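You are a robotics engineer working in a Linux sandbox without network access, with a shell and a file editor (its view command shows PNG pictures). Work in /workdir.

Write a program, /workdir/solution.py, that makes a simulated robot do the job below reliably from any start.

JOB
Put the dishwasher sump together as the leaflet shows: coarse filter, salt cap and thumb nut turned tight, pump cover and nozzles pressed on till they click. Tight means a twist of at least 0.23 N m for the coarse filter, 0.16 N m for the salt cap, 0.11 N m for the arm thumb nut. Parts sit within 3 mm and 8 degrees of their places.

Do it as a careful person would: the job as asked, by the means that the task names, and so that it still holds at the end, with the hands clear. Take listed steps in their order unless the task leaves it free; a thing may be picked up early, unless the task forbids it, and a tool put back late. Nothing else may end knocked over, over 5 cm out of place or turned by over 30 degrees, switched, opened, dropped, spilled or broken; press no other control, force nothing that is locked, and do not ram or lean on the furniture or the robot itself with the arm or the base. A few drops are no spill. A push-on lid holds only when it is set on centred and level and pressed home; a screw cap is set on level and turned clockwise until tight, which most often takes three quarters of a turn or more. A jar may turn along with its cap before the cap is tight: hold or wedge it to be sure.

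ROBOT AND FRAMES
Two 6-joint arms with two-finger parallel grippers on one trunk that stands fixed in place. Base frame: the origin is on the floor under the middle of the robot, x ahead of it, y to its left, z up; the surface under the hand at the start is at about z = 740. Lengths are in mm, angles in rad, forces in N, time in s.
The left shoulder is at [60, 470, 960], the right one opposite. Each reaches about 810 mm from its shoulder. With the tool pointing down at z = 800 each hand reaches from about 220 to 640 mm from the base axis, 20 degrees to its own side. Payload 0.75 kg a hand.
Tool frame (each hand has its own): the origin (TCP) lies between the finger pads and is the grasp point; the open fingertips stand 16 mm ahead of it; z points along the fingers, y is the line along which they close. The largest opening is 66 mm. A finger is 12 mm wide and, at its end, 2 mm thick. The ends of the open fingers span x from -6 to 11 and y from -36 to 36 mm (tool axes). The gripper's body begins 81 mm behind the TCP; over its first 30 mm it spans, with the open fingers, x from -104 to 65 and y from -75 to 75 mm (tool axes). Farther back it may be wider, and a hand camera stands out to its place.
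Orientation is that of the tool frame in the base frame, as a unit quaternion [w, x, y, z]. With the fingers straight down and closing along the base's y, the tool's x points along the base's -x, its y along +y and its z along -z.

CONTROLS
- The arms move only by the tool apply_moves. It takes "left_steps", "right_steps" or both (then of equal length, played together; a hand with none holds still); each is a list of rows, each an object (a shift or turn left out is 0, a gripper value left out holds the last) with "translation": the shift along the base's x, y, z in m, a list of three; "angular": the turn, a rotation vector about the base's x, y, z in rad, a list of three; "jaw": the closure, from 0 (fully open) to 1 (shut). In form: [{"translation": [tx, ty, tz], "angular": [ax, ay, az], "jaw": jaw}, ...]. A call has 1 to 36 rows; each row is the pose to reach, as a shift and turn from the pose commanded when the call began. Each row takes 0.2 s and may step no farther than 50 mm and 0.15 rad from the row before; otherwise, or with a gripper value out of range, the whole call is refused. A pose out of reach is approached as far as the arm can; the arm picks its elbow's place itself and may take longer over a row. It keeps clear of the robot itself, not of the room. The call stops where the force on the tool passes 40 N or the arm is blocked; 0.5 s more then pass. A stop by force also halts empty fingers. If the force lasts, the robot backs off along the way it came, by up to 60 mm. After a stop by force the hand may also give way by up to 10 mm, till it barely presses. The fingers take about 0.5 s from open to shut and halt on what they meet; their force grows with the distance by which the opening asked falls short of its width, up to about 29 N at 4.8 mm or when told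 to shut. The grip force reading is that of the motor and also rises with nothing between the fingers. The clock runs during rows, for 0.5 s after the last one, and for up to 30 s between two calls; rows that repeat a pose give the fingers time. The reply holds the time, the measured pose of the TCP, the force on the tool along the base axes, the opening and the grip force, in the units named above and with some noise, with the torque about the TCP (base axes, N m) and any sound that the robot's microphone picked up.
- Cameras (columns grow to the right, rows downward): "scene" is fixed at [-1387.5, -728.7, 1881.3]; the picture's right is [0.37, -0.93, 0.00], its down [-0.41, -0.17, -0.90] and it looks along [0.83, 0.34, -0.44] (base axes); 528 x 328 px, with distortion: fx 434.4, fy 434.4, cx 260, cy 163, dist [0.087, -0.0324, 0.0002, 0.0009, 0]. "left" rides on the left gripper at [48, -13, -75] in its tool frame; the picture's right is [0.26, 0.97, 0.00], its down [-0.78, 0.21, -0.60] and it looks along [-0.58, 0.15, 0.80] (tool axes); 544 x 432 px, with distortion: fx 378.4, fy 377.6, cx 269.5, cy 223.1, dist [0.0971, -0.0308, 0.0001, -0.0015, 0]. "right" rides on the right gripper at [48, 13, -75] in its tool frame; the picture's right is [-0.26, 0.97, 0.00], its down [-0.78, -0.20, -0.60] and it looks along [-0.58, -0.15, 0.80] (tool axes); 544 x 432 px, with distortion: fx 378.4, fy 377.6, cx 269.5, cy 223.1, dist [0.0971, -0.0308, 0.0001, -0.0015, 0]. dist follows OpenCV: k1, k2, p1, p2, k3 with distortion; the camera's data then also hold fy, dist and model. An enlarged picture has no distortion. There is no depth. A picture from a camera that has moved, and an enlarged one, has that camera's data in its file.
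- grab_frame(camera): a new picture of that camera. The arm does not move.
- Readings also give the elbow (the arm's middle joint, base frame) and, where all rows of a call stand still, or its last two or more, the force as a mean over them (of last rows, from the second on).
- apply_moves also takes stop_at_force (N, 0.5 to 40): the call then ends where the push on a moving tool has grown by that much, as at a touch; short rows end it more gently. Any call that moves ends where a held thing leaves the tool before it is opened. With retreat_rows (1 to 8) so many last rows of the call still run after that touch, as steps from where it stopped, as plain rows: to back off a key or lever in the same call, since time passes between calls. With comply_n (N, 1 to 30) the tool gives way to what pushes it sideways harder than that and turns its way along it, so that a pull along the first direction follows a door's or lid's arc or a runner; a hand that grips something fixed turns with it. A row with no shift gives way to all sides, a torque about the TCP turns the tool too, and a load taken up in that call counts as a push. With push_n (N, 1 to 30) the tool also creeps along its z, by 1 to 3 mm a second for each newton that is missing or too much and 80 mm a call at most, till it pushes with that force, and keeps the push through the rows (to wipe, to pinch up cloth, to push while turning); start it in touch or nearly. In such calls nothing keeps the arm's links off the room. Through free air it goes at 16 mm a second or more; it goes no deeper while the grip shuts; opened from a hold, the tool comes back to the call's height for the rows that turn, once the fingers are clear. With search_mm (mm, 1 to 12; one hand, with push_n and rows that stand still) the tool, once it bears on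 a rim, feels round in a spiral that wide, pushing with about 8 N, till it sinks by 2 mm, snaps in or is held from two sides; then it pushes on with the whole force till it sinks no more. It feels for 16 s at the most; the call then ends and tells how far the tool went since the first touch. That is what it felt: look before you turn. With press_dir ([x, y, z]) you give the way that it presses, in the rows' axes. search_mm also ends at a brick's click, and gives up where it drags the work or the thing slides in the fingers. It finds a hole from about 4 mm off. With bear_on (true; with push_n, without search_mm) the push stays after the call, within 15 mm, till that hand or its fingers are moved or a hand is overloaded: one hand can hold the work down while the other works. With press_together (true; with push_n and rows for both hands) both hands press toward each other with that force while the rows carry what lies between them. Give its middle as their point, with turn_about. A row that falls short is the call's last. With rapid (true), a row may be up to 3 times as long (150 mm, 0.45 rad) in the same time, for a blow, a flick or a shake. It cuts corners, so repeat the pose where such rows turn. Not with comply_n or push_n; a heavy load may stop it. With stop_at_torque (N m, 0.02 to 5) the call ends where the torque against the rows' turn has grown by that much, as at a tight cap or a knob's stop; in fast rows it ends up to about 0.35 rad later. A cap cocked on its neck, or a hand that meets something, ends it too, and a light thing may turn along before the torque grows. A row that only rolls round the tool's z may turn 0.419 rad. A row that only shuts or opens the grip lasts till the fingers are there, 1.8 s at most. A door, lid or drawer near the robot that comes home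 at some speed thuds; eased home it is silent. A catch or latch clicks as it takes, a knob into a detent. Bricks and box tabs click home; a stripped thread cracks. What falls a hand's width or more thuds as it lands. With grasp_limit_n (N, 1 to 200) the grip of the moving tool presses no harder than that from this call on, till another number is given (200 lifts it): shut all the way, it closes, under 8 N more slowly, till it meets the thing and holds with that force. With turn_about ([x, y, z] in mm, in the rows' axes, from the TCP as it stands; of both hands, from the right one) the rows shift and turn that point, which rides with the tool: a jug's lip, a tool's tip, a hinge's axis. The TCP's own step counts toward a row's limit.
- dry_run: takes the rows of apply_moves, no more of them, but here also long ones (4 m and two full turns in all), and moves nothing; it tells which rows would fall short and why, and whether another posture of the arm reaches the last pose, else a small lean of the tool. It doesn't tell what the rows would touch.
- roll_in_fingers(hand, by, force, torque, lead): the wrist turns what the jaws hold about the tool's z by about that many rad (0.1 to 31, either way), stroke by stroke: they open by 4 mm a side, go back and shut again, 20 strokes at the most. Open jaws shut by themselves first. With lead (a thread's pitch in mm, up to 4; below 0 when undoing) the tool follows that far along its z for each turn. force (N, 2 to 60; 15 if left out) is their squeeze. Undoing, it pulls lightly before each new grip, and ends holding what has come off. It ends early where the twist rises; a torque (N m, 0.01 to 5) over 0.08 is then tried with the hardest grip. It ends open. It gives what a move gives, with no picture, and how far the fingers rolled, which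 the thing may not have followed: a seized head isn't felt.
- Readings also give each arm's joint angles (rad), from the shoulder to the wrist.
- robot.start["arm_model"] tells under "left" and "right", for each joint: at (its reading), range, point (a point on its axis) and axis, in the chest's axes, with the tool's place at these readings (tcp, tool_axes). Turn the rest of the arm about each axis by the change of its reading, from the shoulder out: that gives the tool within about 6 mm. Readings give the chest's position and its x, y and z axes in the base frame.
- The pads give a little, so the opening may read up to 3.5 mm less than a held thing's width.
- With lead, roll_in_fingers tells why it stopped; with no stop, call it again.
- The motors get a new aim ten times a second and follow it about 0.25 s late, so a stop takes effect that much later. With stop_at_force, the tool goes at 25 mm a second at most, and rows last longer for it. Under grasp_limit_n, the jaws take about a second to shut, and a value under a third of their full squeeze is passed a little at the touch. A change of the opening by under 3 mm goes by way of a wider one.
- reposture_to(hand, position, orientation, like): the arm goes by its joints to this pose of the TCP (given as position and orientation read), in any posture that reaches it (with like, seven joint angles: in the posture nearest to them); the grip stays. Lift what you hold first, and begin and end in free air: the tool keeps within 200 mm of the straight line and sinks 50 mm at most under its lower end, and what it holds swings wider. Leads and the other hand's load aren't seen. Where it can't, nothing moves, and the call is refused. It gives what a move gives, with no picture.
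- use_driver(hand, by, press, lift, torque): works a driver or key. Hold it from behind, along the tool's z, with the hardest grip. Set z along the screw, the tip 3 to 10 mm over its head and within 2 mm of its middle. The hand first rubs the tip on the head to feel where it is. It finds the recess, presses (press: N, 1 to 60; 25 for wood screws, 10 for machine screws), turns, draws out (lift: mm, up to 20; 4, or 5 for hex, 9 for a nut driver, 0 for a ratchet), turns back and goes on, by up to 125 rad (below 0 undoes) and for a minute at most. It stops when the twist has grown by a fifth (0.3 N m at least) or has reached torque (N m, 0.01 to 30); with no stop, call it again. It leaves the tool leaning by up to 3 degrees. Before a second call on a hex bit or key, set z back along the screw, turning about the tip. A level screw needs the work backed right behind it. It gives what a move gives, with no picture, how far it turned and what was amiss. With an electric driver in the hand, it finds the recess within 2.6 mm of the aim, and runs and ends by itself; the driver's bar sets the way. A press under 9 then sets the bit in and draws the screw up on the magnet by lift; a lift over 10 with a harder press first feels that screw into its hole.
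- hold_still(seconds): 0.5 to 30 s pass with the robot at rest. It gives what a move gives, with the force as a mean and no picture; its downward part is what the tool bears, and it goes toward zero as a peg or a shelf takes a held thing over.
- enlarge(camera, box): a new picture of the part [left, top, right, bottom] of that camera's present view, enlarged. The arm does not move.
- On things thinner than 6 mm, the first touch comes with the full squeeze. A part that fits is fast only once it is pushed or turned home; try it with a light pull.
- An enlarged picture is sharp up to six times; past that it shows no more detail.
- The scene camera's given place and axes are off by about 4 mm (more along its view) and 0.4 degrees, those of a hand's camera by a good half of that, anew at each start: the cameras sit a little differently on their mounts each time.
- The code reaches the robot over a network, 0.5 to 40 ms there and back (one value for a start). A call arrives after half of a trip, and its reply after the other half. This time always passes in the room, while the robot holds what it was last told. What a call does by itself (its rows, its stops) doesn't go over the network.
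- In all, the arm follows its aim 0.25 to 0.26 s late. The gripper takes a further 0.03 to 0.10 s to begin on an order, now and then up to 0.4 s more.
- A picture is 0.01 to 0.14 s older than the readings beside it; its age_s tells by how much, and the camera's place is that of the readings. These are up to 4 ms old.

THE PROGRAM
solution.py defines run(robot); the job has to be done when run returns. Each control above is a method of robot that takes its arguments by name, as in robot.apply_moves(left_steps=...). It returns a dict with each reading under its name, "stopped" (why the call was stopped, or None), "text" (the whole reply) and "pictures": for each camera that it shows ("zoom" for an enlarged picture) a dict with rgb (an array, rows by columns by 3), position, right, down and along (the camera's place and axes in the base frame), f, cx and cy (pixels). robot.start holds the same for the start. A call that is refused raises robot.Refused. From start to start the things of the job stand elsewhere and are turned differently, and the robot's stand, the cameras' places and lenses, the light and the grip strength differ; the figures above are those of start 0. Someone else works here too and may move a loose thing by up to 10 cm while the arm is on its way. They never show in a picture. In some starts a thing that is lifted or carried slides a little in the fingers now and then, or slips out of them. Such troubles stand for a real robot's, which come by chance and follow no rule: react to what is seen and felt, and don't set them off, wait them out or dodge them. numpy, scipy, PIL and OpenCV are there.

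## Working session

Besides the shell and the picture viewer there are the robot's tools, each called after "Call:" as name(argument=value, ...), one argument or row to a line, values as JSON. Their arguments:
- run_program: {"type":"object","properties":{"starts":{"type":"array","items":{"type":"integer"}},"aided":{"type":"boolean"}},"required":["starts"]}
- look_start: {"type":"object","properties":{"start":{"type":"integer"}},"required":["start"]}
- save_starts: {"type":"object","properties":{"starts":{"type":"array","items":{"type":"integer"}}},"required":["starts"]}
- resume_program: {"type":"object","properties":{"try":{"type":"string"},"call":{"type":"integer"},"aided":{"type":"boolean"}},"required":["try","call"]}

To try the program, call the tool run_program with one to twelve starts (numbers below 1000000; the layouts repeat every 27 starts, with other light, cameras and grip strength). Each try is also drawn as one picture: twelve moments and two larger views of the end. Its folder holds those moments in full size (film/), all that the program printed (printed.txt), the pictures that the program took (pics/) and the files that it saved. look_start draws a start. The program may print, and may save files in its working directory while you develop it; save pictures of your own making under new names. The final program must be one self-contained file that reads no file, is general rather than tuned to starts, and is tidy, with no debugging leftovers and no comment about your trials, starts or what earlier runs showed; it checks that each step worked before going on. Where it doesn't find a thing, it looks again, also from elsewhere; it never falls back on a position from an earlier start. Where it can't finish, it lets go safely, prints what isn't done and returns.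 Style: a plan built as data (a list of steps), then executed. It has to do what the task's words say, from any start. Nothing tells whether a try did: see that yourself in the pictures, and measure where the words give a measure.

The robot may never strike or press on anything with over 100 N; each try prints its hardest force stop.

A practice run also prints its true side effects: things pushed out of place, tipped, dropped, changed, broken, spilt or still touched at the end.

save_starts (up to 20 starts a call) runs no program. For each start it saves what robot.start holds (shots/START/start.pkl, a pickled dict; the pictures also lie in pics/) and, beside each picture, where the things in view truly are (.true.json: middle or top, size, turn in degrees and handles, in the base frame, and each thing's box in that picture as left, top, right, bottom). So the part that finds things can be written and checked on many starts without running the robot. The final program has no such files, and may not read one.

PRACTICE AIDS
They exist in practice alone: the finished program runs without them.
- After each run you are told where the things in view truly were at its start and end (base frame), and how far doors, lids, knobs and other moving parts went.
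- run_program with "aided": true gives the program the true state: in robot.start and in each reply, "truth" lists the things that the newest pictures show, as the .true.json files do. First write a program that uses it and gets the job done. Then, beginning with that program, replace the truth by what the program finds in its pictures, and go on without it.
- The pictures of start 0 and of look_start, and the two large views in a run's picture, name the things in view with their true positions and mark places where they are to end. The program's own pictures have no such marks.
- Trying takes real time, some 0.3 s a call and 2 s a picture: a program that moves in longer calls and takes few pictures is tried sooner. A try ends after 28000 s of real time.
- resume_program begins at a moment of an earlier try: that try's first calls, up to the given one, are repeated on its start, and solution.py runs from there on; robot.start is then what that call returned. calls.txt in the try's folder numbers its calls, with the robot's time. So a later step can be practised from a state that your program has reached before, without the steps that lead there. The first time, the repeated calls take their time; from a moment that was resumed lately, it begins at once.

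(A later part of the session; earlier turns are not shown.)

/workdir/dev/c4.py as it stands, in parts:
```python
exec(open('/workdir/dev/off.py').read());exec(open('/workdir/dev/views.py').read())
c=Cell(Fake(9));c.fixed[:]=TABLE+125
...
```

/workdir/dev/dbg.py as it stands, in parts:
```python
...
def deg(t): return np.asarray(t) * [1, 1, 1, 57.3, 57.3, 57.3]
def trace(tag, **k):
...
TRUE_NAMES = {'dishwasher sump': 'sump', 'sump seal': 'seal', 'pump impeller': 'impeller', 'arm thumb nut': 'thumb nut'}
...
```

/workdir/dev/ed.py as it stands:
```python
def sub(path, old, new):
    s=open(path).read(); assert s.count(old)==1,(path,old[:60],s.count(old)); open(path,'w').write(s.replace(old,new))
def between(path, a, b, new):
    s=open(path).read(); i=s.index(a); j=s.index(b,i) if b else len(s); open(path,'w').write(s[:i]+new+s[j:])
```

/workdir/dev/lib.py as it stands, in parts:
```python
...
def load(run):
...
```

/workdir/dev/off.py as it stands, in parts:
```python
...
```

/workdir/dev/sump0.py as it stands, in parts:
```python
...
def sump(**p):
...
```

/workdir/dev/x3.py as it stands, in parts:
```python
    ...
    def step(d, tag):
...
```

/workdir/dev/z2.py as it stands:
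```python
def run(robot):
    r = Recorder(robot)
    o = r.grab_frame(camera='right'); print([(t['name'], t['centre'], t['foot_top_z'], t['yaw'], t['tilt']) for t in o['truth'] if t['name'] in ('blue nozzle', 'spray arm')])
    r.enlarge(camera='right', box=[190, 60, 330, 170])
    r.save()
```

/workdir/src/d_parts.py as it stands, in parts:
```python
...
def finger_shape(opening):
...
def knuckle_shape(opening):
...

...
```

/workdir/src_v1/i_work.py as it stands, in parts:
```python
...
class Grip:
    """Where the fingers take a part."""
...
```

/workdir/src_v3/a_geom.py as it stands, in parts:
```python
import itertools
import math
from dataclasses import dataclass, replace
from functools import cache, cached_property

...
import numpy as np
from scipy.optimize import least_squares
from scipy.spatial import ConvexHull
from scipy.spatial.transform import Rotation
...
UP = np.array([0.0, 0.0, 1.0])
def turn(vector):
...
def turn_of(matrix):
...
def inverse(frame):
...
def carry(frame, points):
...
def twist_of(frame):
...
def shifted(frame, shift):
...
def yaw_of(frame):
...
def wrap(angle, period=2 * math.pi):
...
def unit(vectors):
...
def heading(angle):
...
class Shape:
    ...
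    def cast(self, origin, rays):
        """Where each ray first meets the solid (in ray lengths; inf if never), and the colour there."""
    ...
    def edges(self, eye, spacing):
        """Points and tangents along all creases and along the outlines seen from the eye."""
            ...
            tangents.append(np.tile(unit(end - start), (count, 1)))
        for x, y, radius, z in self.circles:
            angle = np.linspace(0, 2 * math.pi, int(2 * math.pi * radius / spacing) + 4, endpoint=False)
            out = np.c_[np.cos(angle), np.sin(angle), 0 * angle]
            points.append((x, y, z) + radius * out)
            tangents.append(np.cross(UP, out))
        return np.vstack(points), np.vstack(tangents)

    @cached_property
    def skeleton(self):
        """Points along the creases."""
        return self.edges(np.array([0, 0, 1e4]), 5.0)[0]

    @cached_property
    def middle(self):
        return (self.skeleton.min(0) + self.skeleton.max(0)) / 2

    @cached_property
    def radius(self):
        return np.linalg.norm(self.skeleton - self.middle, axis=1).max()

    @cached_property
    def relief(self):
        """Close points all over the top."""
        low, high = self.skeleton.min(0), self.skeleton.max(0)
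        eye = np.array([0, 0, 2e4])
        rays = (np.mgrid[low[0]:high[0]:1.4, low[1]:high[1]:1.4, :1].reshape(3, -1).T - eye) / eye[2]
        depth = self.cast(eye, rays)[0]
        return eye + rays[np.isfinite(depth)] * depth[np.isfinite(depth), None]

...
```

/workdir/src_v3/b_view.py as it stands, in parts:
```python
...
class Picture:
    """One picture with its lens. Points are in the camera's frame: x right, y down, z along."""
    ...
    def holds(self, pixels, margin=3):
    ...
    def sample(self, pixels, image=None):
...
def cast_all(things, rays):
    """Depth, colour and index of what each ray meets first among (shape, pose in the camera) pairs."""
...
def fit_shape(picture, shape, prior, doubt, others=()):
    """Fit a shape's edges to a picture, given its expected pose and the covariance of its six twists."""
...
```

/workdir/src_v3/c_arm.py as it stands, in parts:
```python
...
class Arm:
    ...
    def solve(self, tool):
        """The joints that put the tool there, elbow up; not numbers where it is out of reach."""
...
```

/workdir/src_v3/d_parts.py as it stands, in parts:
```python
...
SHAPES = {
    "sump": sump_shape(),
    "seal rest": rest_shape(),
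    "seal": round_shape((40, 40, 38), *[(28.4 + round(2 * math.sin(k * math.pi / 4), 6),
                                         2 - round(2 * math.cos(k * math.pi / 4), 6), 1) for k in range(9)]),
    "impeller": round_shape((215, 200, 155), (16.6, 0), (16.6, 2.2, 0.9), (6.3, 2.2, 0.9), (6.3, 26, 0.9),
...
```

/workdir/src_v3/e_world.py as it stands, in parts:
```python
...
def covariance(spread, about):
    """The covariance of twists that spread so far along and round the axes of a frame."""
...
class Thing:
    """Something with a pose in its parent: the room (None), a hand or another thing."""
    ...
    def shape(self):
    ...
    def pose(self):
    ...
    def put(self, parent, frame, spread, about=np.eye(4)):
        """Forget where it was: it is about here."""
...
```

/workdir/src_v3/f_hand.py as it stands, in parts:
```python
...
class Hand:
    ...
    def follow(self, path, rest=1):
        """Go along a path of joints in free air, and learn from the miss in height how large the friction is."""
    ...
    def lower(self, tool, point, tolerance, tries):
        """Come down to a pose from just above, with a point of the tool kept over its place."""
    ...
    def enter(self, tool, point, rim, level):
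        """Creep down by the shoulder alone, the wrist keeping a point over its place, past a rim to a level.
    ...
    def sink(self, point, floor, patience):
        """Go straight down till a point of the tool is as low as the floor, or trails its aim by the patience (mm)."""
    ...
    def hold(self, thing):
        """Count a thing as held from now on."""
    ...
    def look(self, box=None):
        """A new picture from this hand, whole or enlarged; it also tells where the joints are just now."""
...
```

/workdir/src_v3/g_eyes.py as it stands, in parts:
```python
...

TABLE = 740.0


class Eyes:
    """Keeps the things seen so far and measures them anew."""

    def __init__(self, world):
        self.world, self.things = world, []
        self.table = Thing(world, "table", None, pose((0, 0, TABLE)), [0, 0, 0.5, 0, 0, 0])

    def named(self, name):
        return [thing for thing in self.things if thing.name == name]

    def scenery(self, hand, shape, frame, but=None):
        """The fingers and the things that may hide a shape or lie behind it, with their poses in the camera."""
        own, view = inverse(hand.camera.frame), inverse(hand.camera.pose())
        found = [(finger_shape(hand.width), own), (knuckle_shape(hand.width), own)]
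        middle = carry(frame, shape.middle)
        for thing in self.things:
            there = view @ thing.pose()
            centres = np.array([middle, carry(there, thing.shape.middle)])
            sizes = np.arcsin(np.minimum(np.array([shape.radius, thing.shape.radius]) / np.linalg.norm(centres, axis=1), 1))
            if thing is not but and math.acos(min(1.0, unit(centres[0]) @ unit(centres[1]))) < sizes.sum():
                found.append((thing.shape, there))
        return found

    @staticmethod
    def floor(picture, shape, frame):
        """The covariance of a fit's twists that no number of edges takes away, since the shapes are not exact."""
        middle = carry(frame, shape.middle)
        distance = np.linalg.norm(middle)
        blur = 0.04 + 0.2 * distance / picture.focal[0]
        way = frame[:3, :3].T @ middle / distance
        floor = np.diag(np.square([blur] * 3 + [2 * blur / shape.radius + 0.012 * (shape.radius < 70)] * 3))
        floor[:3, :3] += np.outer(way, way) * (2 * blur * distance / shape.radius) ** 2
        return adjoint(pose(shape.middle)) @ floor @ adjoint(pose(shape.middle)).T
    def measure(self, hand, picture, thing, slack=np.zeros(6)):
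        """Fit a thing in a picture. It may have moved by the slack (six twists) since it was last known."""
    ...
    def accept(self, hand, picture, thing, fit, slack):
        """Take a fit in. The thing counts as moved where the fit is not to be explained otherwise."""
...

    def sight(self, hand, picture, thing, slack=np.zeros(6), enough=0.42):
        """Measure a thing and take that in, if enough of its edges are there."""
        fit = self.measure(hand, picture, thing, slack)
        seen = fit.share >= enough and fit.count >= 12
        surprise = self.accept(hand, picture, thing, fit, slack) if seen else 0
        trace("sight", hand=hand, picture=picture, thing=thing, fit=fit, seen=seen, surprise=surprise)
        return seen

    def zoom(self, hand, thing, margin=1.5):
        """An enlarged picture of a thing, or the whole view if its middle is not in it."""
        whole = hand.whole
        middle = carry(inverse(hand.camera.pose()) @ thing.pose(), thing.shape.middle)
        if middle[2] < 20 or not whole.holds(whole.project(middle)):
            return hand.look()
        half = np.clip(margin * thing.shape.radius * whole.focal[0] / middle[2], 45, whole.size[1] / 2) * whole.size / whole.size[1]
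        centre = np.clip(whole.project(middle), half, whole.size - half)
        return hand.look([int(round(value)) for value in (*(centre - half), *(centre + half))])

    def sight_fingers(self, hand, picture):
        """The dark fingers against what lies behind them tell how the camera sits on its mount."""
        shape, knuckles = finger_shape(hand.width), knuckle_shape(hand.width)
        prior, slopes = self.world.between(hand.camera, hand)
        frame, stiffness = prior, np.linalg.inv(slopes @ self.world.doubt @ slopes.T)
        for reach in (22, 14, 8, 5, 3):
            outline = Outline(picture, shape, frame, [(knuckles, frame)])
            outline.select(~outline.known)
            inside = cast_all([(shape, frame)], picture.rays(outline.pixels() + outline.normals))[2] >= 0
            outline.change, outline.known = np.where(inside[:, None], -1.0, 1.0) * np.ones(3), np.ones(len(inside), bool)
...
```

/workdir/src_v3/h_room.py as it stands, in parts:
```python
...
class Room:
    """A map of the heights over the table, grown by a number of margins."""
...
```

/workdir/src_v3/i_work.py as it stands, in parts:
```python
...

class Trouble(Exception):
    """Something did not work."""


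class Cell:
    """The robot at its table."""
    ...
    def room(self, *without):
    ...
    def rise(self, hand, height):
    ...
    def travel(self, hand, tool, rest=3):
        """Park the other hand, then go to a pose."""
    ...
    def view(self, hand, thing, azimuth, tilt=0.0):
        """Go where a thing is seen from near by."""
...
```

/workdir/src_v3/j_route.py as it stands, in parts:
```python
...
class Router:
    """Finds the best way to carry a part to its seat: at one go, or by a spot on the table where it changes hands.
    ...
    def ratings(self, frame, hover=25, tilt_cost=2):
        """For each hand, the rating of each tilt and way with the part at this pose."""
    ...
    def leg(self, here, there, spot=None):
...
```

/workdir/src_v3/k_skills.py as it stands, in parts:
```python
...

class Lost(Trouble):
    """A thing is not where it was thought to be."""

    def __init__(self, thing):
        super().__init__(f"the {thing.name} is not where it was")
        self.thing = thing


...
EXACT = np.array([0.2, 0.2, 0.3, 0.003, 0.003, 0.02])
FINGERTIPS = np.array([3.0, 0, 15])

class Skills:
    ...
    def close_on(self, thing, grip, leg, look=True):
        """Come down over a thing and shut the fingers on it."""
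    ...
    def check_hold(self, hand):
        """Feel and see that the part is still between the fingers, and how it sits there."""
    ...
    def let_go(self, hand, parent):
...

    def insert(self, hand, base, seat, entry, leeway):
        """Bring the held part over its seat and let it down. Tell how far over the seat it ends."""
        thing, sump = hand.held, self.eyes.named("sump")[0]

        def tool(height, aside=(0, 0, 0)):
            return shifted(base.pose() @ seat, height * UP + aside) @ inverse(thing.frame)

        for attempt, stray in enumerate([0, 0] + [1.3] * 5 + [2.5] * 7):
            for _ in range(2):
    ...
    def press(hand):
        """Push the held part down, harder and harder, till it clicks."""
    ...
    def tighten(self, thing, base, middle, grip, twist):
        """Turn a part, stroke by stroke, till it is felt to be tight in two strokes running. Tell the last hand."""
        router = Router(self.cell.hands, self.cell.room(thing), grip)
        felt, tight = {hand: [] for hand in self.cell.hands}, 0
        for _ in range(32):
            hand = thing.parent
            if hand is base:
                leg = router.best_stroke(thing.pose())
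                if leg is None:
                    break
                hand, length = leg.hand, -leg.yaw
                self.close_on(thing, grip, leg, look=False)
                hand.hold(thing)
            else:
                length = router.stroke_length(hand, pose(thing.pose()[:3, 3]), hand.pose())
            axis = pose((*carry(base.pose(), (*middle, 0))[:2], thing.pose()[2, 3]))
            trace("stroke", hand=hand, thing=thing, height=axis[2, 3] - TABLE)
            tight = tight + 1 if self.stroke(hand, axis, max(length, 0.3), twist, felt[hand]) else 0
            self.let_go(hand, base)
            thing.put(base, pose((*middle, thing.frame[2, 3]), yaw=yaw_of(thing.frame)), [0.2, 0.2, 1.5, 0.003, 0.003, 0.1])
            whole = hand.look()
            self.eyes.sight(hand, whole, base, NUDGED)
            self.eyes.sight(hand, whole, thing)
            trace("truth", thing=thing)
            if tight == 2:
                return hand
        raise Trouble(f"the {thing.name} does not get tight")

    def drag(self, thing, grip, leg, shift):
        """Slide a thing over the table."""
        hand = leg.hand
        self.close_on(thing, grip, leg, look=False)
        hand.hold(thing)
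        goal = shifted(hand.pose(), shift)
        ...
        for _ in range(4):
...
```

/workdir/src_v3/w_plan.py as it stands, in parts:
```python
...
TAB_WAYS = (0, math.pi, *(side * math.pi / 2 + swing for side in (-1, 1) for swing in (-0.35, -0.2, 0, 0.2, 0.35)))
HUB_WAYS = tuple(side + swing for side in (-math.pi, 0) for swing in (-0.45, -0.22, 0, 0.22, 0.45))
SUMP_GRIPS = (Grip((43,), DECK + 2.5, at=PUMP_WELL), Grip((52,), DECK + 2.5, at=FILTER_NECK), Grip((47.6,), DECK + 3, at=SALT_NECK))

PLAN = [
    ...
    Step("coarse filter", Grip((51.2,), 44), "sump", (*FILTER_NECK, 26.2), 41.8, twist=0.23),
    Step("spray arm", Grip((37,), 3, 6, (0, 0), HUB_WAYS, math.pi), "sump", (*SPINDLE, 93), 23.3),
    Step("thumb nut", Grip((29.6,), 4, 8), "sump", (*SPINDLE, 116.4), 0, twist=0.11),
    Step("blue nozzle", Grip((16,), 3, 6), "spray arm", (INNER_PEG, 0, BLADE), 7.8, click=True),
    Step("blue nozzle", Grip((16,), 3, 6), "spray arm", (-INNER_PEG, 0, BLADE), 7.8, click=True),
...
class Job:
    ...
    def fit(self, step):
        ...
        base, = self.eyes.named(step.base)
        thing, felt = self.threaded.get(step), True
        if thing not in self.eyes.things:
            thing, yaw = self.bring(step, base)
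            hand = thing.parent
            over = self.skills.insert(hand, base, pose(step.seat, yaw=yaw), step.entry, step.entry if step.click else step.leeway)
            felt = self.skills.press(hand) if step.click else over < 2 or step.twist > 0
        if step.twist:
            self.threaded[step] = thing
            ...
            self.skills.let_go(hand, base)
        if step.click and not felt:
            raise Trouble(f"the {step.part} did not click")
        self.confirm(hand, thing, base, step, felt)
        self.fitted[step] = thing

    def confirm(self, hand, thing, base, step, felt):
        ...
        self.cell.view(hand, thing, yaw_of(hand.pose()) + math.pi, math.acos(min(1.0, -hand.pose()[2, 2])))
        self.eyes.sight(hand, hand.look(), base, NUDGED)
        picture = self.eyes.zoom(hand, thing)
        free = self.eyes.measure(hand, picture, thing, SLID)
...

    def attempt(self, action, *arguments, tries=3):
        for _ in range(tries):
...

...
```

```bash
cd /workdir && cat > /tmp/e.py <<'E'
exec(open('/workdir/dev/ed.py').read())
K='/workdir/src/k_skills.py';W='/workdir/src/w_plan.py';G='/workdir/src/g_eyes.py';I='/workdir/src/i_work.py'
between(K,"class Lost(Trouble):","FINGERTIPS = ","")
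sub(I,'''class Trouble(Exception):
    """Something did not work."""


''','')
sub(G,'''TABLE = 740.0
''','''TABLE = 740.0
NUDGED = np.array([2.5, 2.5, 0, 0, 0, 0.03])                # how far a thing on the table may have moved unseen
SLID = np.array([1.5, 1.5, 1.5, 0.05, 0.05, 0.05])          # the same for one in the fingers, or just let go of
SPUN = np.array([0.2, 0.2, 0.1, 0.005, 0.005, 0.08])        # and for the spray arm on its spindle
EXACT = np.array([0.2, 0.2, 0.3, 0.003, 0.003, 0.02])


class Trouble(Exception):
    """Something did not work."""


class Lost(Trouble):
    """A thing is not where it was thought to be."""

    def __init__(self, thing):
        super().__init__(f"the {thing.name} is not where it was")
        self.thing = thing
''')
between(G,"    def sight(self","    def zoom(",'''    def sight(self, hand, picture, thing, slack=np.zeros(6), enough=0.42):
        """Measure a thing and take that in, if enough of its edges are there. Tell whether they are;
        None if too little of it is in view to tell."""
        fit = self.measure(hand, picture, thing, slack)
        seen = fit.share >= enough and fit.count >= 12
        surprise = self.accept(hand, picture, thing, fit, slack) if seen else 0
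        trace("sight", hand=hand, picture=picture, thing=thing, fit=fit, seen=seen, surprise=surprise)
        return seen or (None if fit.count < 40 else False)

    def sight_mount(self, hand, picture, base):
        """Measure what a part goes on, and what that sits on in turn."""
        mounted = base.parent is not self.table
        if mounted:
            self.sight(hand, picture, base.parent, NUDGED)
        if self.sight(hand, picture, base, SPUN if mounted else NUDGED) is False:
            raise Lost(base)

    def sight_spun(self, hand, picture, thing):
        """Measure a thing that may have spun anyhow on its seat."""
        start, options = thing.frame, []
        for yaw in np.radians(np.arange(-90, 90, 9)):
            thing.frame = start @ pose(yaw=yaw)
            options.append((self.measure(hand, picture, thing, SPUN).share - 0.02 * abs(yaw), thing.frame))
        thing.put(thing.parent, max(options, key=lambda option: option[0])[1], SPUN)
        return self.sight(hand, picture, thing, enough=0.5)

''')
between(K,"    def insert(self","    @staticmethod\n    def press",'''    def insert(self, hand, step, base, yaw):
        """Bring the held part over its seat and let it down, or press it on. Tell how far over the seat it ends."""
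        thing, seat, entry = hand.held, pose(step.seat, yaw=yaw), step.entry

        def tool(height, aside=(0, 0, 0)):
            return shifted(base.pose() @ seat, height * UP + aside) @ inverse(thing.frame)

        for attempt, stray in enumerate([0, 0] + [1.3] * 5 + [2.5] * 7):
            for _ in range(2):
                self.cell.travel(hand, tool(entry + 19))
                self.eyes.sight_mount(hand, hand.look(), base)
                self.check_hold(hand)
                if np.linalg.norm(turn_of(inverse(hand.pose()) @ tool(0))) < 0.03:
                    break
            goal = tool(entry + 5, stray * heading(2.4 * attempt))
            floor, foot = (base.pose() @ seat)[2, 3], thing.frame[:3, 3]
            hand.lower(goal, foot, 0.8, 4)
            entered = hand.enter(goal, foot, floor + entry, floor + max(entry - 3.5, 1.5))
            if entered and entry:
                hand.sink(foot, floor - 1.0, 7)
            trace("entered", thing=thing, entered=entered, entry=entry, clicked=hand.clicked,
                  off=deg(twist_of(inverse(base.pose() @ seat) @ thing.pose())))
            over = thing.pose()[2, 3] - floor
            if not entered and step.click: hand.look(); trace("truth", thing=thing)
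            if entered and (self.press(hand) if step.click else over < step.leeway or attempt > 2):
                return over
            self.cell.rise(hand, 12)
        raise Trouble(f"the {thing.name} does not go on")

''')
sub(K,'''            self.eyes.sight(hand, whole, base, NUDGED)
            self.eyes.sight(hand, whole, thing)''','''            self.eyes.sight(hand, whole, base, NUDGED)
            self.eyes.sight(hand, whole, thing)''')
sub(K,'''    def drag(self''','''    def swing(self, thing, grip, leg, angle):
        """Turn a thing on its seat by an angle."""
        hand, base, seat = leg.hand, thing.parent, thing.frame
        self.close_on(thing, grip, leg, look=False)
        axis = pose(thing.pose()[:3, 3])
        hand.hold(thing)
        start = inverse(axis) @ hand.pose()
        path = [hand.solve(axis @ pose(yaw=yaw) @ start) for yaw in np.linspace(0, angle, int(abs(angle) / 0.06) + 3)[1:]]
        hand.follow(list(itertools.takewhile(lambda joints: np.isfinite(joints).all(), path)) or [hand.joints])
        self.let_go(hand, base)
        thing.put(base, pose(seat[:3, 3], yaw=yaw_of(thing.frame)), SPUN)

    def drag(self''')
sub(W,'''            over = self.skills.insert(hand, base, pose(step.seat, yaw=yaw), step.entry, step.entry if step.click else step.leeway)
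            felt = self.skills.press(hand) if step.click else over < 2 or step.twist > 0
''','''            felt = self.skills.insert(hand, step, base, yaw) < 2 or step.click or step.twist > 0
''')
sub(W,'''        if step.click and not felt:
            raise Trouble(f"the {step.part} did not click")
''','')
sub(W,'''        thing, felt = self.threaded.get(step), True
''','''        thing, felt = self.threaded.get(step), True
        if step.base == "spray arm":
            self.square(math.radians(15))
''')
sub(W,'''        self.eyes.sight(hand, hand.look(), base, NUDGED)
        picture''','''        self.eyes.sight_mount(hand, hand.look(), base)
        picture''')
sub(W,'''    def attempt(self''','''    def square(self, tolerance):
        """See how the spray arm has spun, and turn it by its hub till it is in line with the sump."""
        arm, = self.eyes.named("spray arm")
        for _ in range(5):
            hand = min(self.cell.hands, key=lambda hand: math.dist(hand.pose()[:3, 3], arm.pose()[:3, 3]))
            self.cell.view(hand, arm, math.atan2(*(arm.pose()[:3, 3] - hand.arm.shoulder)[1::-1]))
            picture = hand.look()
            if not (self.eyes.sight(hand, picture, arm.parent, NUDGED) and self.eyes.sight_spun(hand, picture, arm)):
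                raise Lost(arm.parent)
            angle = -wrap(yaw_of(arm.frame), math.pi)
            trace("square", angle=math.degrees(angle)); trace("truth", thing=arm)
            if abs(angle) < tolerance:
                return
            router = Router(self.cell.hands, self.cell.room(arm, *self.eyes.named("thumb nut")), replace(HUB, period=2 * math.pi))
            here = router.ratings(arm.pose())
            legs = {part: router.leg(here, router.ratings(arm.pose() @ pose(yaw=part))) for part in (angle, angle / 2)}
            part = max(legs, key=lambda part: legs[part].merit + 20 * part / angle)
            trace("swing", thing=arm, leg=legs[part])
            self.skills.swing(arm, HUB, legs[part], part)
        raise Trouble("the spray arm does not stay in line with the sump")

    def attempt(self''')
sub(W,'''HUB_WAYS = tuple(side + swing for side in (-math.pi, 0) for swing in (-0.45, -0.22, 0, 0.22, 0.45))
''','''HUB_WAYS = tuple(side + swing for side in (-math.pi, 0) for swing in (-0.45, -0.22, 0, 0.22, 0.45))
HUB = Grip((36,), 3, 6, (0, 0), HUB_WAYS, math.pi)
''')
sub(W,"Grip((37,), 3, 6, (0, 0), HUB_WAYS, math.pi)","HUB")
sub(W,"Grip((29.6,), 4, 8)","Grip((29.6,), 6, 8)")
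s=open(W).read().replace("BLADE), 7.8,","BLADE), 7,");open(W,'w').write(s)
E
python3 /tmp/e.py; grep -n "sight(\|inspect(" src/[h-w]*.py | cut -c1-170
```

```text
src/i_work.py:115:    def inspect(self, hand, thing, slack, azimuth, tilt=0.0):
src/i_work.py:117:        return self.eyes.sight(hand, self.eyes.zoom(hand, thing), thing, slack)
src/k_skills.py:19:        if look and not self.eyes.sight(hand, self.eyes.zoom(hand, thing), thing, NUDGED, 0.3):
src/k_skills.py:34:        if not self.cell.inspect(hand, thing, NUDGED, yaw_of(thing.pose()) + leg.way, leg.tilt):
src/k_skills.py:50:        self.eyes.sight(hand, self.eyes.zoom(hand, hand.held, 1.25), hand.held, SLID, 0.35)
src/k_skills.py:163:            self.eyes.sight(hand, whole, base, NUDGED)
src/k_skills.py:164:            self.eyes.sight(hand, whole, thing)
src/k_skills.py:198:        if not self.cell.inspect(hand, thing, NUDGED, yaw_of(thing.pose()) + leg.way, leg.tilt):
src/w_plan.py:183:            if not (self.eyes.sight(hand, picture, arm.parent, NUDGED) and self.eyes.sight_spun(hand, picture, arm)):
```

```bash
cd /workdir && mkdir -p dev/sv && cat > dev/sv_get.py <<'E'
exec(open('/workdir/dev/lib.py').read())
for run in sorted(sum([glob.glob(f'/workdir/runs/{a}_*') for a in sys.argv[1:]],[])):
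    L=pickle.load(open(run+'/log.pkl','rb'));V=[o for n,k,o in L if 'survey' in o]
    tr={}
    for n,k,o in L[:60]:
        for t in o.get('truth',[]):
            if not any(u['name']==t['name'] and math.dist(u['centre'],t['centre'])<12 for u in tr.values()): tr[len(tr)]=t
    n=run.split('start')[-1];pickle.dump((L[0][2],V,list(tr.values())),open(f'/workdir/dev/sv/{n}.pkl','wb'));print(n,len(V),len(tr),end='; ')
E
python3 dev/sv_get.py 026 030; grep -h -A3 -i "moved\|someone" runs/030_start*/printed.txt | head; python3 - <<'E'
import pickle
s,V,tr=pickle.load(open('/workdir/dev/sv/20.pkl','rb'))
print(V[0].keys(), V[0]['pictures'].keys(), [ (k,v) for k,v in V[0]['pictures']['right'].items() if k not in('jpg',)])
print([(t['name'],t['centre'][:2]) for t in tr])
E
```

```text
1 22 27; 12 22 34; 22 22 26; 3 22 28; 4 22 32; 9 22 36; 10 22 33; 20 22 27; 31 22 29; 39 22 34; 7 22 34; dict_keys(['stopped', 'text', 'taken', 'truth', 'pictures', 'survey', 'fits']) dict_keys(['right']) [('position', array([ 330.2, -171.7, 1129.5])), ('right', array([-0.5715,  0.8181,  0.0642])), ('down', array([0.6407, 0.396 , 0.6578])), ('along', array([ 0.5127,  0.417 , -0.7504])), ('f', 378.4), ('cx', 269.5), ('cy', 223.1), ('fy', 377.6), ('dist', array([ 0.0971, -0.0308,  0.0001, -0.0015,  0.    ])), ('model', 'radial'), ('age_s', 0.031)]
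[('dishwasher sump', [636.0, -64.0]), ('sump seal', [468.0, 166.0]), ('flat screen', [657.0, 152.0]), ('fine filter', [385.0, 204.0]), ('pump impeller', [739.0, -356.0]), ('bearing ring', [677.0, -222.0]), ('spray arm', [410.0, -55.0]), ('coarse filter', [671.0, -322.0]), ('pump cover', [544.0, -286.0]), ('salt cap', [422.0, -297.0]), ('arm thumb nut', [345.0, -58.0]), ('blue nozzle', [503.0, -131.0]), ('orange nozzle', [485.0, 106.0]), ('blue nozzle', [457.0, -35.0]), ('orange nozzle', [516.0, -203.0]), ('outlet pipe', [410.0, 305.0]), ('bottle teat', [415.0, -400.0]), ('yellow baby bottle', [500.0, -405.0]), ('bottle teat', [415.0, -468.0]), ('green baby bottle', [585.0, -405.0]), ('seal rest', [468.0, 166.0]), ('upturned half bowl', [560.0, 485.0]), ('trap body', [585.0, 311.0]), ('trap cup', [493.0, 267.0]), ('dishwasher sump', [622.0, -65.0]), ('dishwasher sump', [610.0, -56.0]), ('dishwasher sump', [598.0, -42.0])]
```

```bash
cd /workdir && cat > src/l_find.py <<'E'

# ---------------------------------------------------------------- finding things in pictures from above

class View:
    """A picture of a hand, kept with the joints at which it was taken."""

    def __init__(self, hand, picture):
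        self.hand, self.picture, self.joints, self.width = hand, picture, hand.joints, hand.width
        self.matrix = np.r_[np.c_[np.diag(picture.focal), picture.centre], [UP]]
        self.straight = cv2.undistort(picture.rgb, self.matrix, picture.lens)
        own = inverse(hand.camera.frame)
        fingers = self.depths([(finger_shape(hand.width), own), (knuckle_shape(hand.width), own)])
        self.clear = cv2.erode(np.isinf(fingers).astype(np.uint8), np.ones((15, 15)), borderValue=0).astype(np.float32)

    def depths(self, things, step=4):
        """The depth of these things (shape, pose in the camera) at each pixel of the undistorted picture."""
        width, height = self.picture.size
        pixels = np.mgrid[:height:step, :width:step][::-1].reshape(2, -1).T + (step - 1) / 2
        depth = cast_all(things, np.c_[(pixels - self.picture.centre) / self.picture.focal, np.ones(len(pixels))])[0]
        return cv2.resize(depth.reshape(-(-height // step), -1), (int(width), int(height)), interpolation=cv2.INTER_NEAREST)

    def camera(self):
        return self.hand.arm.tool(self.joints + self.hand.errors) @ self.hand.camera.frame

    @contextmanager
    def recalled(self):
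        """The hand, as it stood for this picture."""
        hand, now = self.hand, (self.hand.joints, self.hand.width)
        hand.joints, hand.width = self.joints, self.width
        yield hand
        hand.joints, hand.width = now

    def homography(self, height):
        """From the (column, row) of the map of the table, at a height over it, to the picture."""
        cells = np.array([[0, Room.CELL, Room.CORNER[0]], [Room.CELL, 0, Room.CORNER[1]], [0, 0, TABLE + height], [0, 0, 1]])
        return self.matrix @ inverse(self.camera())[:3] @ cells

    def plan(self, image, height):
        """An image as large as the picture, laid onto the level plane at a height over the table."""
        return cv2.warpPerspective(image, self.homography(height), Room.SIZE[::-1], flags=cv2.INTER_LINEAR | cv2.WARP_INVERSE_MAP)


class Chart:
    """The edges that some views agree on, at each height over the table."""

    def __init__(self, views, blur):
        self.views, self.blur, self.levels = views, blur, {}

    def level(self, height):
        """How clearly an edge runs through each cell, as the cosine and sine of twice its direction."""
        if height not in self.levels:
            total, count = np.zeros((*Room.SIZE, 2), np.float32), np.full(Room.SIZE, 0.3, np.float32)
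            for view in self.views:
                flat, seen = view.plan(view.straight, height), view.plan(view.clear, height)
                dx, dy = (cv2.Sobel(flat, -1, *way, scale=1 / 8) for way in ((0, 1), (1, 0)))
                xx, yy, xy = (cv2.GaussianBlur(np.einsum("ijk,ijk->ij", *pair) * seen, (0, 0), self.blur)
                              for pair in ((dx, dx), (dy, dy), (dx, dy)))
                total += np.dstack([yy - xx, -2 * xy]) * (seen / (xx + yy + 60 / self.blur))[..., None]
                count += seen
            self.levels[height] = total / count[..., None]
        return self.levels[height]

    def matches(self, shape, height, yaws, count):
        """The likeliest poses of a shape whose foot is at a height over the table, each after its score."""
        points, tangents = shape.crests
        levels = np.round((points[:, 2] + height) / 3).astype(int) * 3
        reach = int(np.linalg.norm(points[:, :2], axis=1).max() / Room.CELL) + 2
        scores = np.zeros((len(yaws), *Room.SIZE), np.float32)
        for score, yaw in zip(scores, yaws):
            cells = np.round(carry(pose(yaw=yaw), points)[:, :2] / Room.CELL).astype(int) + reach
            angles = 2 * (np.arctan2(tangents[:, 1], tangents[:, 0]) + yaw)
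            for level in np.unique(levels):
                kernel, here = np.zeros((2 * reach + 1, 2 * reach + 1, 2), np.float32), levels == level
                np.add.at(kernel, tuple(cells[here].T), np.c_[np.cos(angles), np.sin(angles)][here] / len(points))
                field = cv2.copyMakeBorder(self.level(level), *[reach] * 4, cv2.BORDER_CONSTANT)
                score += cv2.matchTemplate(field, kernel, cv2.TM_CCORR)
        best = scores.max(0)
        peaks = np.argwhere((best == cv2.dilate(best, np.ones((9, 9)))) & (best > 0.05))
        return [(best[i, j], pose((*(Room.CORNER + Room.CELL * np.array([i, j])), TABLE + height), yaw=yaws[scores[:, i, j].argmax()]))
                for i, j in sorted(peaks, key=lambda peak: -best[tuple(peak)])[:count]]
E
cat > /tmp/e.py <<'E'
exec(open('/workdir/dev/ed.py').read())
A='/workdir/src/a_geom.py'
sub(A,"import math\n","import math\nfrom contextlib import contextmanager\n")
sub(A,"from scipy.optimize import least_squares\n","")
sub(A,'''    @cached_property
    def middle(self):''','''    @cached_property
    def crests(self):
        """Points and tangents along the level edges that stand out as seen from above."""
        eye = np.array([0, 0, 2e4])
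        points, tangents = self.edges(eye, 1.5)
        level = abs(tangents[:, 2]) < 0.1
        points, tangents = points[level], tangents[level]
        sides = np.array([self.cast(eye, (points + way * np.cross(UP, tangents) - eye) / eye[2])[0] for way in (-0.3, 0.3)])
        high, low = eye[2] - sides.min(0), eye[2] - sides.max(0)
        keep = (abs(high - points[:, 2]) < 1.2) & (low < points[:, 2] - 2)
        return points[keep], tangents[keep]

    @cached_property
    def middle(self):''')
E
python3 /tmp/e.py; cat > dev/fl.py <<'E'
exec(open('/workdir/dev/off.py').read().split('LAY=')[0])
SV=sorted(int(os.path.basename(f)[:-4]) for f in glob.glob('/workdir/dev/sv/*.pkl'))
class Fake2:
    def __init__(s,st): s.start=st
    def reposture_to(s,**k): return s.start
def survey(n):
    st,V,tr=pickle.load(open(f'/workdir/dev/sv/{n}.pkl','rb'));c=Cell(Fake2(st));views=[]
    for h in c.hands:c.eyes.sight_fingers(h,h.whole)
    for o in V:
        side,j,w=o['survey'];h=c.hands[side=='right'];d=o['pictures'][side];d['rgb']=cv2.imdecode(d['jpg'],1);h.joints,h.width=j,w;views.append(View(h,Picture(d)))
    T={}
    for t in tr:
        name=TRUE_NAMES.get(t['name'],t['name'])
        if len(T.setdefault(name,[]))<(2 if 'nozzle' in name else 1 if name in SHAPES else 9):T[name].append(pose((*t['centre'][:2],t['foot_top_z'][0]),yaw=math.radians(t['yaw'])))
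    return c,views,T
E
cat > /tmp/a.py <<'E'
exec(open('/workdir/dev/fl.py').read())
for n,s in SHAPES.items(): print(n,len(s.crests[0]),np.unique(s.crests[0][:,2].round(),return_counts=True))
for n in SV[:6]:
    c,views,T=survey(n);t0=time.time();out=[]
    for k in (0,9,10,11,20,21):
        (sc,F),(sc2,_)=Chart([views[k]],2).matches(SHAPES['sump'],0,np.radians(np.arange(0,360,6)),2)
        d=twist_of(inverse(T['sump'][0])@F);out.append(f'{sc:.2f}/{sc2:.2f}({np.hypot(*d[:2]):.0f},{np.degrees(d[5]):.0f})')
    print(n,*out,f'{time.time()-t0:.0f}s')
E
python3 /tmp/a.py
```

```text
sump 0 (array([], dtype=float64), array([], dtype=int64))
seal rest 0 (array([], dtype=float64), array([], dtype=int64))
seal 0 (array([], dtype=float64), array([], dtype=int64))
impeller 0 (array([], dtype=float64), array([], dtype=int64))
flat screen 0 (array([], dtype=float64), array([], dtype=int64))
pump cover 0 (array([], dtype=float64), array([], dtype=int64))
fine filter 0 (array([], dtype=float64), array([], dtype=int64))
salt cap 0 (array([], dtype=float64), array([], dtype=int64))
bearing ring 0 (array([], dtype=float64), array([], dtype=int64))
coarse filter 0 (array([], dtype=float64), array([], dtype=int64))
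spray arm 0 (array([], dtype=float64), array([], dtype=int64))
thumb nut 0 (array([], dtype=float64), array([], dtype=int64))
blue nozzle 0 (array([], dtype=float64), array([], dtype=int64))
orange nozzle 0 (array([], dtype=float64), array([], dtype=int64))Traceback (most recent call last):
  File "/tmp/a.py", line 6, in <module>
    (sc,F),(sc2,_)=Chart([views[k]],2).matches(SHAPES['sump'],0,np.radians(np.arange(0,360,6)),2)
                   ~~~~~~~~~~~~~~~~~~~~~~~~~~~^^^^^^^^^^^^^^^^^^^^^^^^^^^^^^^^^^^^^^^^^^^^^^^^^^^
  File "/workdir/src/l_find.py", line 67, in matches
    reach = int(np.linalg.norm(points[:, :2], axis=1).max() / Room.CELL) + 2
                ~~~~~~~~~~~~~~~~~~~~~~~~~~~~~~~~~~~~~~~~~^^
    return umr_maximum(a, axis, None, out, keepdims, initial, where)
ValueError: zero-size array to reduction operation maximum which has no identity
```

```bash
cd /workdir && python3 - <<'E'
exec(open('/workdir/dev/ed.py').read())
sub('/workdir/src/a_geom.py',"(points + way * np.cross(UP, tangents) - eye) / eye[2])[0]","unit(points + way * np.cross(UP, tangents) - eye))[0]")
E
python3 /tmp/a.py
```

```text
sump 1431 (array([ 46.,  50.,  56.,  57.,  61.,  62.,  84., 116.]), array([516, 216, 391,  15,  12, 189,  60,  32]))
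seal rest 220 (array([3., 9.]), array([ 28, 192]))
seal 245 (array([2.]), array([245]))
impeller 118 (array([ 2., 26.]), array([73, 45]))
flat screen 460 (array([ 2., 20.]), array([408,  52]))
pump cover 110 (array([29.]), array([110]))
fine filter 185 (array([58.]), array([185]))
salt cap 122 (array([18.]), array([122]))
bearing ring 95 (array([9.]), array([95]))
coarse filter 239 (array([51., 65.]), array([171,  68]))
spray arm 503 (array([11., 13., 18.]), array([310, 113,  80]))
thumb nut 65 (array([15.]), array([65]))
blue nozzle 37 (array([11.]), array([37]))
orange nozzle 37 (array([15.]), array([37]))
1 0.55/0.26(7,-0) 0.47/0.24(4,-0) 0.50/0.32(9,-0) 0.47/0.25(22,-0) 0.34/0.30(11,-0) 0.34/0.25(25,-0) 39s
3 0.51/0.31(21,-1) 0.24/0.23(73,107) 0.38/0.23(45,-1) 0.36/0.27(24,5) 0.47/0.23(4,5) 0.43/0.23(28,5) 40s
4 0.49/0.29(14,-4) 0.53/0.25(18,2) 0.40/0.26(27,-4) 0.52/0.30(15,2) 0.35/0.25(3,2) 0.42/0.25(17,2) 38s
7 0.48/0.24(15,0) 0.23/0.22(303,12) 0.36/0.24(14,0) 0.47/0.26(22,0) 0.39/0.23(10,0) 0.42/0.21(21,0) 38s
9 0.53/0.25(11,-0) 0.24/0.23(384,-90) 0.27/0.23(20,-0) 0.51/0.25(8,-0) 0.42/0.24(6,-0) 0.50/0.26(3,-0) 40s
10 0.45/0.33(24,-0) 0.33/0.24(13,-0) 0.33/0.28(29,-0) 0.36/0.30(38,-0) 0.27/0.24(402,-162) 0.24/0.22(251,-156) 37s
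```

```bash
cd /workdir && ls src dev/sv && tail -5 src/l_find.py | cut -c1-140 && grep -c "def square" src/w_plan.py
```

```text
dev/sv:
1.pkl
10.pkl
12.pkl
20.pkl
22.pkl
3.pkl
31.pkl
39.pkl
4.pkl
7.pkl
9.pkl

src:
a_geom.py
b_view.py
c_arm.py
d_parts.py
e_world.py
f_hand.py
g_eyes.py
h_room.py
i_work.py
j_route.py
k_skills.py
l_find.py
w_plan.py
                score += cv2.matchTemplate(field, kernel, cv2.TM_CCORR)
        best = scores.max(0)
        peaks = np.argwhere((best == cv2.dilate(best, np.ones((9, 9)))) & (best > 0.05))
        return [(best[i, j], pose((*(Room.CORNER + Room.CELL * np.array([i, j])), TABLE + height), yaw=yaws[scores[:, i, j].argmax()]))
                for i, j in sorted(peaks, key=lambda peak: -best[tuple(peak)])[:count]]
1
```

```bash
cd /workdir && cat >> src/l_find.py <<'E'


class Finder:
    """Looks over the table, and finds the sump, the parts and what else stands there."""

    def __init__(self, cell):
        self.cell, self.eyes = cell, cell.eyes

    def anchor(self, view):
        """Search one view for the sump, and take it in. Tell whether it was there."""
        shape, seen = SHAPES["sump"], inverse(view.camera())
        for _, frame in Chart([view], 2).matches(shape, 0, np.radians(np.arange(0, 360, 6)), 2):
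            doubt = covariance([3, 3, 9, 0.05, 0.05, 0.05], pose(shape.middle))
            with view.recalled() as hand:
                fit = fit_shape(view.picture, shape, seen @ frame, doubt, self.eyes.fingers(hand))
                trace("anchor", share=fit.share, count=fit.count)
                if fit.share > 0.62 and fit.count > 150:
                    if not self.eyes.named("sump"):
                        self.eyes.add("sump", frame, [50, 50, 0.05, 0.001, 0.001, 0.2])
                    self.eyes.accept(hand, view.picture, self.eyes.named("sump")[0], fit, np.zeros(6))
                    return True
        return False

    def calibrate(self, views):
        """The sump, seen from many sides, tells how far each arm's joints are off."""
        views = list(views)
        for hand in self.cell.hands:
            first = next((view for view in views if view.hand is hand and self.anchor(view)), None)
            if first is None:
                raise Trouble(f"the {hand.side} hand doesn't see the sump")
            views.remove(first)
        sump, = self.eyes.named("sump")
        for least in (300, 200, 120, 60):
            for view in list(views):
                with view.recalled() as hand:
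                    fit = self.eyes.measure(hand, view.picture, sump)
                    if fit.count > least and fit.share > 0.62:
                        self.eyes.accept(hand, view.picture, sump, fit, np.zeros(6))
                        views.remove(view)
        trace("calibrated", left=len(views))
E
python3 - <<'E'
exec(open('/workdir/dev/ed.py').read())
G='/workdir/src/g_eyes.py'
sub(G,'''    def scenery(self''','''    def add(self, name, frame, spread):
        """Take in a thing that stands on the table at this pose."""
        self.things.append(Thing(self.world, name, self.table, inverse(self.table.frame) @ frame, spread))
        return self.things[-1]

    @staticmethod
    def fingers(hand):
        """The shapes of a hand's own fingers, with their poses in its camera."""
        return [(shape(hand.width), inverse(hand.camera.frame)) for shape in (finger_shape, knuckle_shape)]

    def scenery(self''')
sub(G,'''        own, view = inverse(hand.camera.frame), inverse(hand.camera.pose())
        found = [(finger_shape(hand.width), own), (knuckle_shape(hand.width), own)]
''','''        found, view = self.fingers(hand), inverse(hand.camera.pose())
''')
sub('/workdir/src/l_find.py','''        own = inverse(hand.camera.frame)
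        fingers = self.depths([(finger_shape(hand.width), own), (knuckle_shape(hand.width), own)])
''','''        fingers = self.depths(Eyes.fingers(hand))
''')
E
cat > /tmp/a.py <<'E'
exec(open('/workdir/dev/fl.py').read())
def trace(tag,**k):
    if tag in('anchor','calibrated'):print(*[f'{v:.2f}' if isinstance(v,float) else v for v in k.values()],end=' | ')
for n in SV[int(sys.argv[1])::2]:
    c,views,T=survey(n);t0=time.time();f=Finder(c);print(n,end=': ');f.calibrate(views);s,=c.eyes.named('sump')
    print(deg(twist_of(inverse(T['sump'][0])@s.pose())).round(1),f'{time.time()-t0:.0f}s',np.degrees(np.sqrt(np.diag(c.world.doubt)[c.hands[0].slots])).round(2),flush=True)
    for h in c.hands:h.robot=None
    c.robot=None;pickle.dump((c,views,T),open(f'/tmp/cal{n}.pkl','wb'))
E
python3 /tmp/a.py 0 > /tmp/o0 2>&1 & python3 /tmp/a.py 1 > /tmp/o1 2>&1; wait; cat /tmp/o0 /tmp/o1
```

```text
1: 0.83 701 | 0.80 741 | 4 | [-4.8 -2.2 -0.2 -0.  -0.   0.2] 14s [0.05 0.1  0.14 0.04 0.1  0.15]
4: 0.83 711 | 0.83 762 | 6 | [ 1.6 -4.  -0.1 -0.1 -0.   0.4] 13s [0.05 0.1  0.14 0.04 0.1  0.15]
9: 0.78 730 | 0.84 704 | 5 | [ 1.8  0.7  0.5  0.1 -0.  -0.2] 14s [0.05 0.1  0.14 0.03 0.1  0.15]
12: 0.74 646 | 0.82 698 | 7 | [-0.4 -4.6 -0.2  0.  -0.  -0. ] 13s [0.06 0.09 0.13 0.04 0.1  0.15]
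22: 0.77 732 | 0.74 731 | 4 | [-1.7 -1.2  0.   0.  -0.   0.1] 14s [0.05 0.1  0.15 0.04 0.1  0.15]
39: 0.80 661 | 0.83 699 | 7 | [-0.5 -4.9  0.1  0.  -0.  -0. ] 13s [0.06 0.1  0.15 0.04 0.11 0.15]
3: 0.80 618 | 0.81 711 | 8 | [-2.5 -3.2 -0.1  0.   0.   0.8] 14s [0.06 0.11 0.17 0.04 0.12 0.15]
7: 0.78 721 | 0.79 660 | 5 | [-3.8 -3.1 -0.4 -0.  -0.2  0.7] 14s [0.05 0.1  0.13 0.03 0.09 0.15]
10: 0.84 587 | 0.77 626 | 4 | [ 4.3  2.9 -0.   0.   0.1 -0.3] 14s [0.05 0.12 0.19 0.04 0.12 0.16]
20: 0.84 673 | 0.81 594 | 8 | [ 2.2  2.9 -0.2 -0.1 -0.1  0.2] 13s [0.05 0.12 0.19 0.04 0.11 0.15]
31: 0.80 728 | 0.84 757 | 6 | [ 1.3 -3.8 -0.5  0.   0.   0.5] 13s [0.05 0.09 0.12 0.04 0.08 0.15]
```

```bash
cd /workdir && cat > /tmp/a.py <<'E'
exec(open('/workdir/dev/fl.py').read())
for n in SV[int(sys.argv[1])::2]:
    c,views,T=pickle.load(open(f'/tmp/cal{n}.pkl','rb'));t0=time.time();ch=Chart(views,0.8);out=[];s,=c.eyes.named('sump');M=s.pose()@inverse(T['sump'][0]);C={}
    for name,sh in SHAPES.items():
        if name=='sump':continue
        per={'flat screen':360,'spray arm':180,'seal rest':180,'coarse filter':180}.get(name,1)
        m=C[name]=ch.matches(sh,9*(name=='seal'),np.radians(np.arange(0,per,3 if name=='spray arm' else 6)),12)
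        d=np.array([min([math.dist(F[:2,3],(M@G)[:2,3]) for G in T.get(name,[np.eye(4)])]) for _,F in m]);ok=d<7
        out.append(f"{name[:2]}{name.split()[-1][:2]} "+','.join(f'{m[k][0]*100:.0f}' for k in np.flatnonzero(ok))+f'/{m[np.flatnonzero(~ok)[0]][0]*100:.0f}'+('!' if not ok[:1+('nozz' in name)].all() else ''))
    print(n,*out,f'{time.time()-t0:.0f}s',flush=True);pickle.dump(C,open(f'/tmp/cand{n}.pkl','wb'))
E
python3 /tmp/a.py 0 > /tmp/o0 2>&1 & python3 /tmp/a.py 1 > /tmp/o1 2>&1; wait; cat /tmp/o0 /tmp/o1
```

```text
1 sere /59! sese 72/75! imim 28/57! flsc 60/36 puco 90/72 fifi 82/86! saca 76/89! beri 79/66 cofi 52/50 spar 69/42 thnu 69/74! blno 59/81! orno 66,63/75! 10s
4 sere /59! sese 71/68 imim /54! flsc 55/37 puco 81/70 fifi 84/81 saca 71/86! beri 69/68 cofi 48/52! spar 69/41 thnu 52/79! blno 62,37/80! orno 60,45/81! 11s
9 sere /59! sese 76/70 imim /58! flsc 60/40 puco 87/79 fifi 86/83 saca 72/87! beri 73/70 cofi 53/51 spar 69/41 thnu 70/87! blno 63,45/75! orno 66,62/73! 10s
12 sere /58! sese 74/66 imim /57! flsc 55/36 puco 80/66 fifi 85/84 saca 72/83! beri 74/74! cofi 51/48 spar 67/40 thnu 61/86! blno 58,54/81! orno 49/79! 10s
22 sere /60! sese 74/75! imim /55! flsc 60/34 puco 86/67 fifi 82/86! saca 72/89! beri 76/65 cofi 48/50! spar 70/41 thnu 65/76! blno 62,61/83! orno 51,49/80! 10s
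39 sere /55! sese 76/65 imim /59! flsc 60/38 puco 81/66 fifi 85/84 saca 74/84! beri 73/74! cofi 52/52 spar 66/38 thnu 64/85! blno 60,54/82! orno 48/77! 10s
3 sere /60! sese 76/68 imim /58! flsc 61/44 puco 83/69 fifi 85/84 saca 74/86! beri 75/72 cofi 44/51! spar 69/42 thnu 65/87! blno 65,60/81! orno 54,51/80! 11s
7 sere /57! sese 73/76! imim /57! flsc 55/37 puco 76/78! fifi 86/83 saca 76/87! beri 72/73! cofi 51/50 spar 61/40 thnu 69/87! blno 66,63/71! orno 53,51/77! 10s
10 sere /60! sese 76/72 imim /45! flsc 72/51 puco 89/82 fifi 80/80! saca 76/83! beri 74/57 cofi 48/52! spar 68/41 thnu 61/68! blno 59,54/72! orno 64,48/71! 10s
20 sere /58! sese 77/74 imim /57! flsc 66/48 puco 83/68 fifi 85/86! saca 79/87! beri 57/67! cofi 51/50 spar 68/41 thnu 59/77! blno 61,58/71! orno 58/76! 10s
31 sere /59! sese 71/71 imim /55! flsc 55/37 puco 80/71 fifi 84/82 saca 68/86! beri 64/65! cofi 46/52! spar 68/41 thnu 58/78! blno 58/81! orno 57,51/77! 10s
```

```bash
cd /workdir && cat > /tmp/a.py <<'E'
exec(open('/workdir/dev/fl.py').read())
import collections
S=collections.defaultdict(list)
def col(v,sh,F):
    P=carry(inverse(v.camera())@F,sh.relief[::max(1,len(sh.relief)//300)]);px=(P/P[:,2:])@v.matrix.T;px=px[:,:2]
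    ok=v.picture.holds(px)&(v.picture.sample(px[:,None],v.clear)[:,0]>.9)
    return np.median(v.picture.sample(px[ok][:,None],v.straight)[:,0],0) if ok.mean()>.5 else None
for n in SV:
    c,views,T=pickle.load(open(f'/tmp/cal{n}.pkl','rb'));s,=c.eyes.named('sump');M=s.pose()@inverse(T['sump'][0]);C=pickle.load(open(f'/tmp/cand{n}.pkl','rb'))
    for h in c.hands:
        D=np.array([x for x in (col(v,s.shape,s.pose()) for v in views if v.hand is h) if x is not None]);deck=np.median(D,0)
        if h.side=='left':print(n,deck.round(),D[:,1].round())
        for name in SHAPES:
            for G in T.get(name,[]):
                D=[x for x in (col(v,SHAPES[name],M@G) for v in views if v.hand is h) if x is not None]
                if len(D)>1:S[name].append(np.median(D,0)/deck)
for name,a in S.items():
    a=np.array(a);l=np.log(a+.1);lum=l.mean(1);ch=l-lum[:,None]
    print(f'{name:14}',len(a),(np.median(a,0)*160).round(),'lum sd',lum.std().round(2),'chroma',np.median(ch,0),'sd',ch.std(0))
E
python3 /tmp/a.py
```

```text
1 [140. 136. 130.] [136. 121. 157. 133. 152. 143. 135.]
3 [115. 119. 121.] [102. 114. 115. 131. 137. 123.]
4 [114. 117. 118.] [115.  97. 115. 126. 117. 123. 126.]
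7 [123. 123. 122.] [122. 118. 126. 123. 135. 122. 129.]
9 [120. 121. 122.] [119. 120. 119. 135. 121. 133. 127.]
10 [120. 122. 126.] [122. 114. 123.]
12 [128. 126. 119.] [114. 128. 134. 134. 125. 117.]
20 [159. 155. 147.] [144. 150. 158. 158. 155.]
22 [126. 133. 141.] [122. 119. 135. 144. 130. 137.]
31 [139. 139. 139.] [130. 117. 142. 131. 153. 139. 147.]
39 [107. 106. 105.] [ 97.  97. 109. 104. 118. 127.]
sump           22 [160. 160. 160.] lum sd 0.0 chroma [0. 0. 0.] sd [0. 0. 0.]
seal rest      13 [175. 140.  95.] lum sd 0.05 chroma [ 0.26  0.04 -0.3 ] sd [0.01 0.   0.01]
seal           13 [77. 67. 55.] lum sd 0.07 chroma [ 0.12  0.02 -0.14] sd [0.02 0.   0.02]
flat screen    21 [137. 132. 124.] lum sd 0.06 chroma [ 0.03  0.01 -0.04] sd [0.01 0.   0.01]
fine filter    13 [172. 162. 144.] lum sd 0.25 chroma [ 0.06  0.02 -0.07] sd [0.03 0.   0.03]
bearing ring   20 [215.  84.  76.] lum sd 0.12 chroma [ 0.61 -0.26 -0.34] sd [0.12 0.06 0.06]
coarse filter  22 [ 59. 144. 145.] lum sd 0.06 chroma [-0.5   0.25  0.26] sd [0.04 0.02 0.02]
spray arm      18 [215. 216. 216.] lum sd 0.04 chroma [-0.  0.  0.] sd [0. 0. 0.]
blue nozzle    39 [ 85. 120. 179.] lum sd 0.07 chroma [-0.33 -0.02  0.36] sd [0.06 0.02 0.05]
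orange nozzle  38 [238. 145.  69.] lum sd 0.06 chroma [ 0.51  0.07 -0.58] sd [0.09 0.03 0.11]
impeller       18 [174. 161. 126.] lum sd 0.1 chroma [ 0.13  0.05 -0.18] sd [0.02 0.   0.02]
pump cover     16 [267. 264. 252.] lum sd 0.05 chroma [ 0.02  0.01 -0.03] sd [0.01 0.   0.01]
salt cap       16 [ 88. 176.  95.] lum sd 0.05 chroma [-0.22  0.39 -0.16] sd [0.02 0.03 0.01]
thumb nut      18 [111. 111. 113.] lum sd 0.07 chroma [-0.01 -0.    0.01] sd [0. 0. 0.]
```

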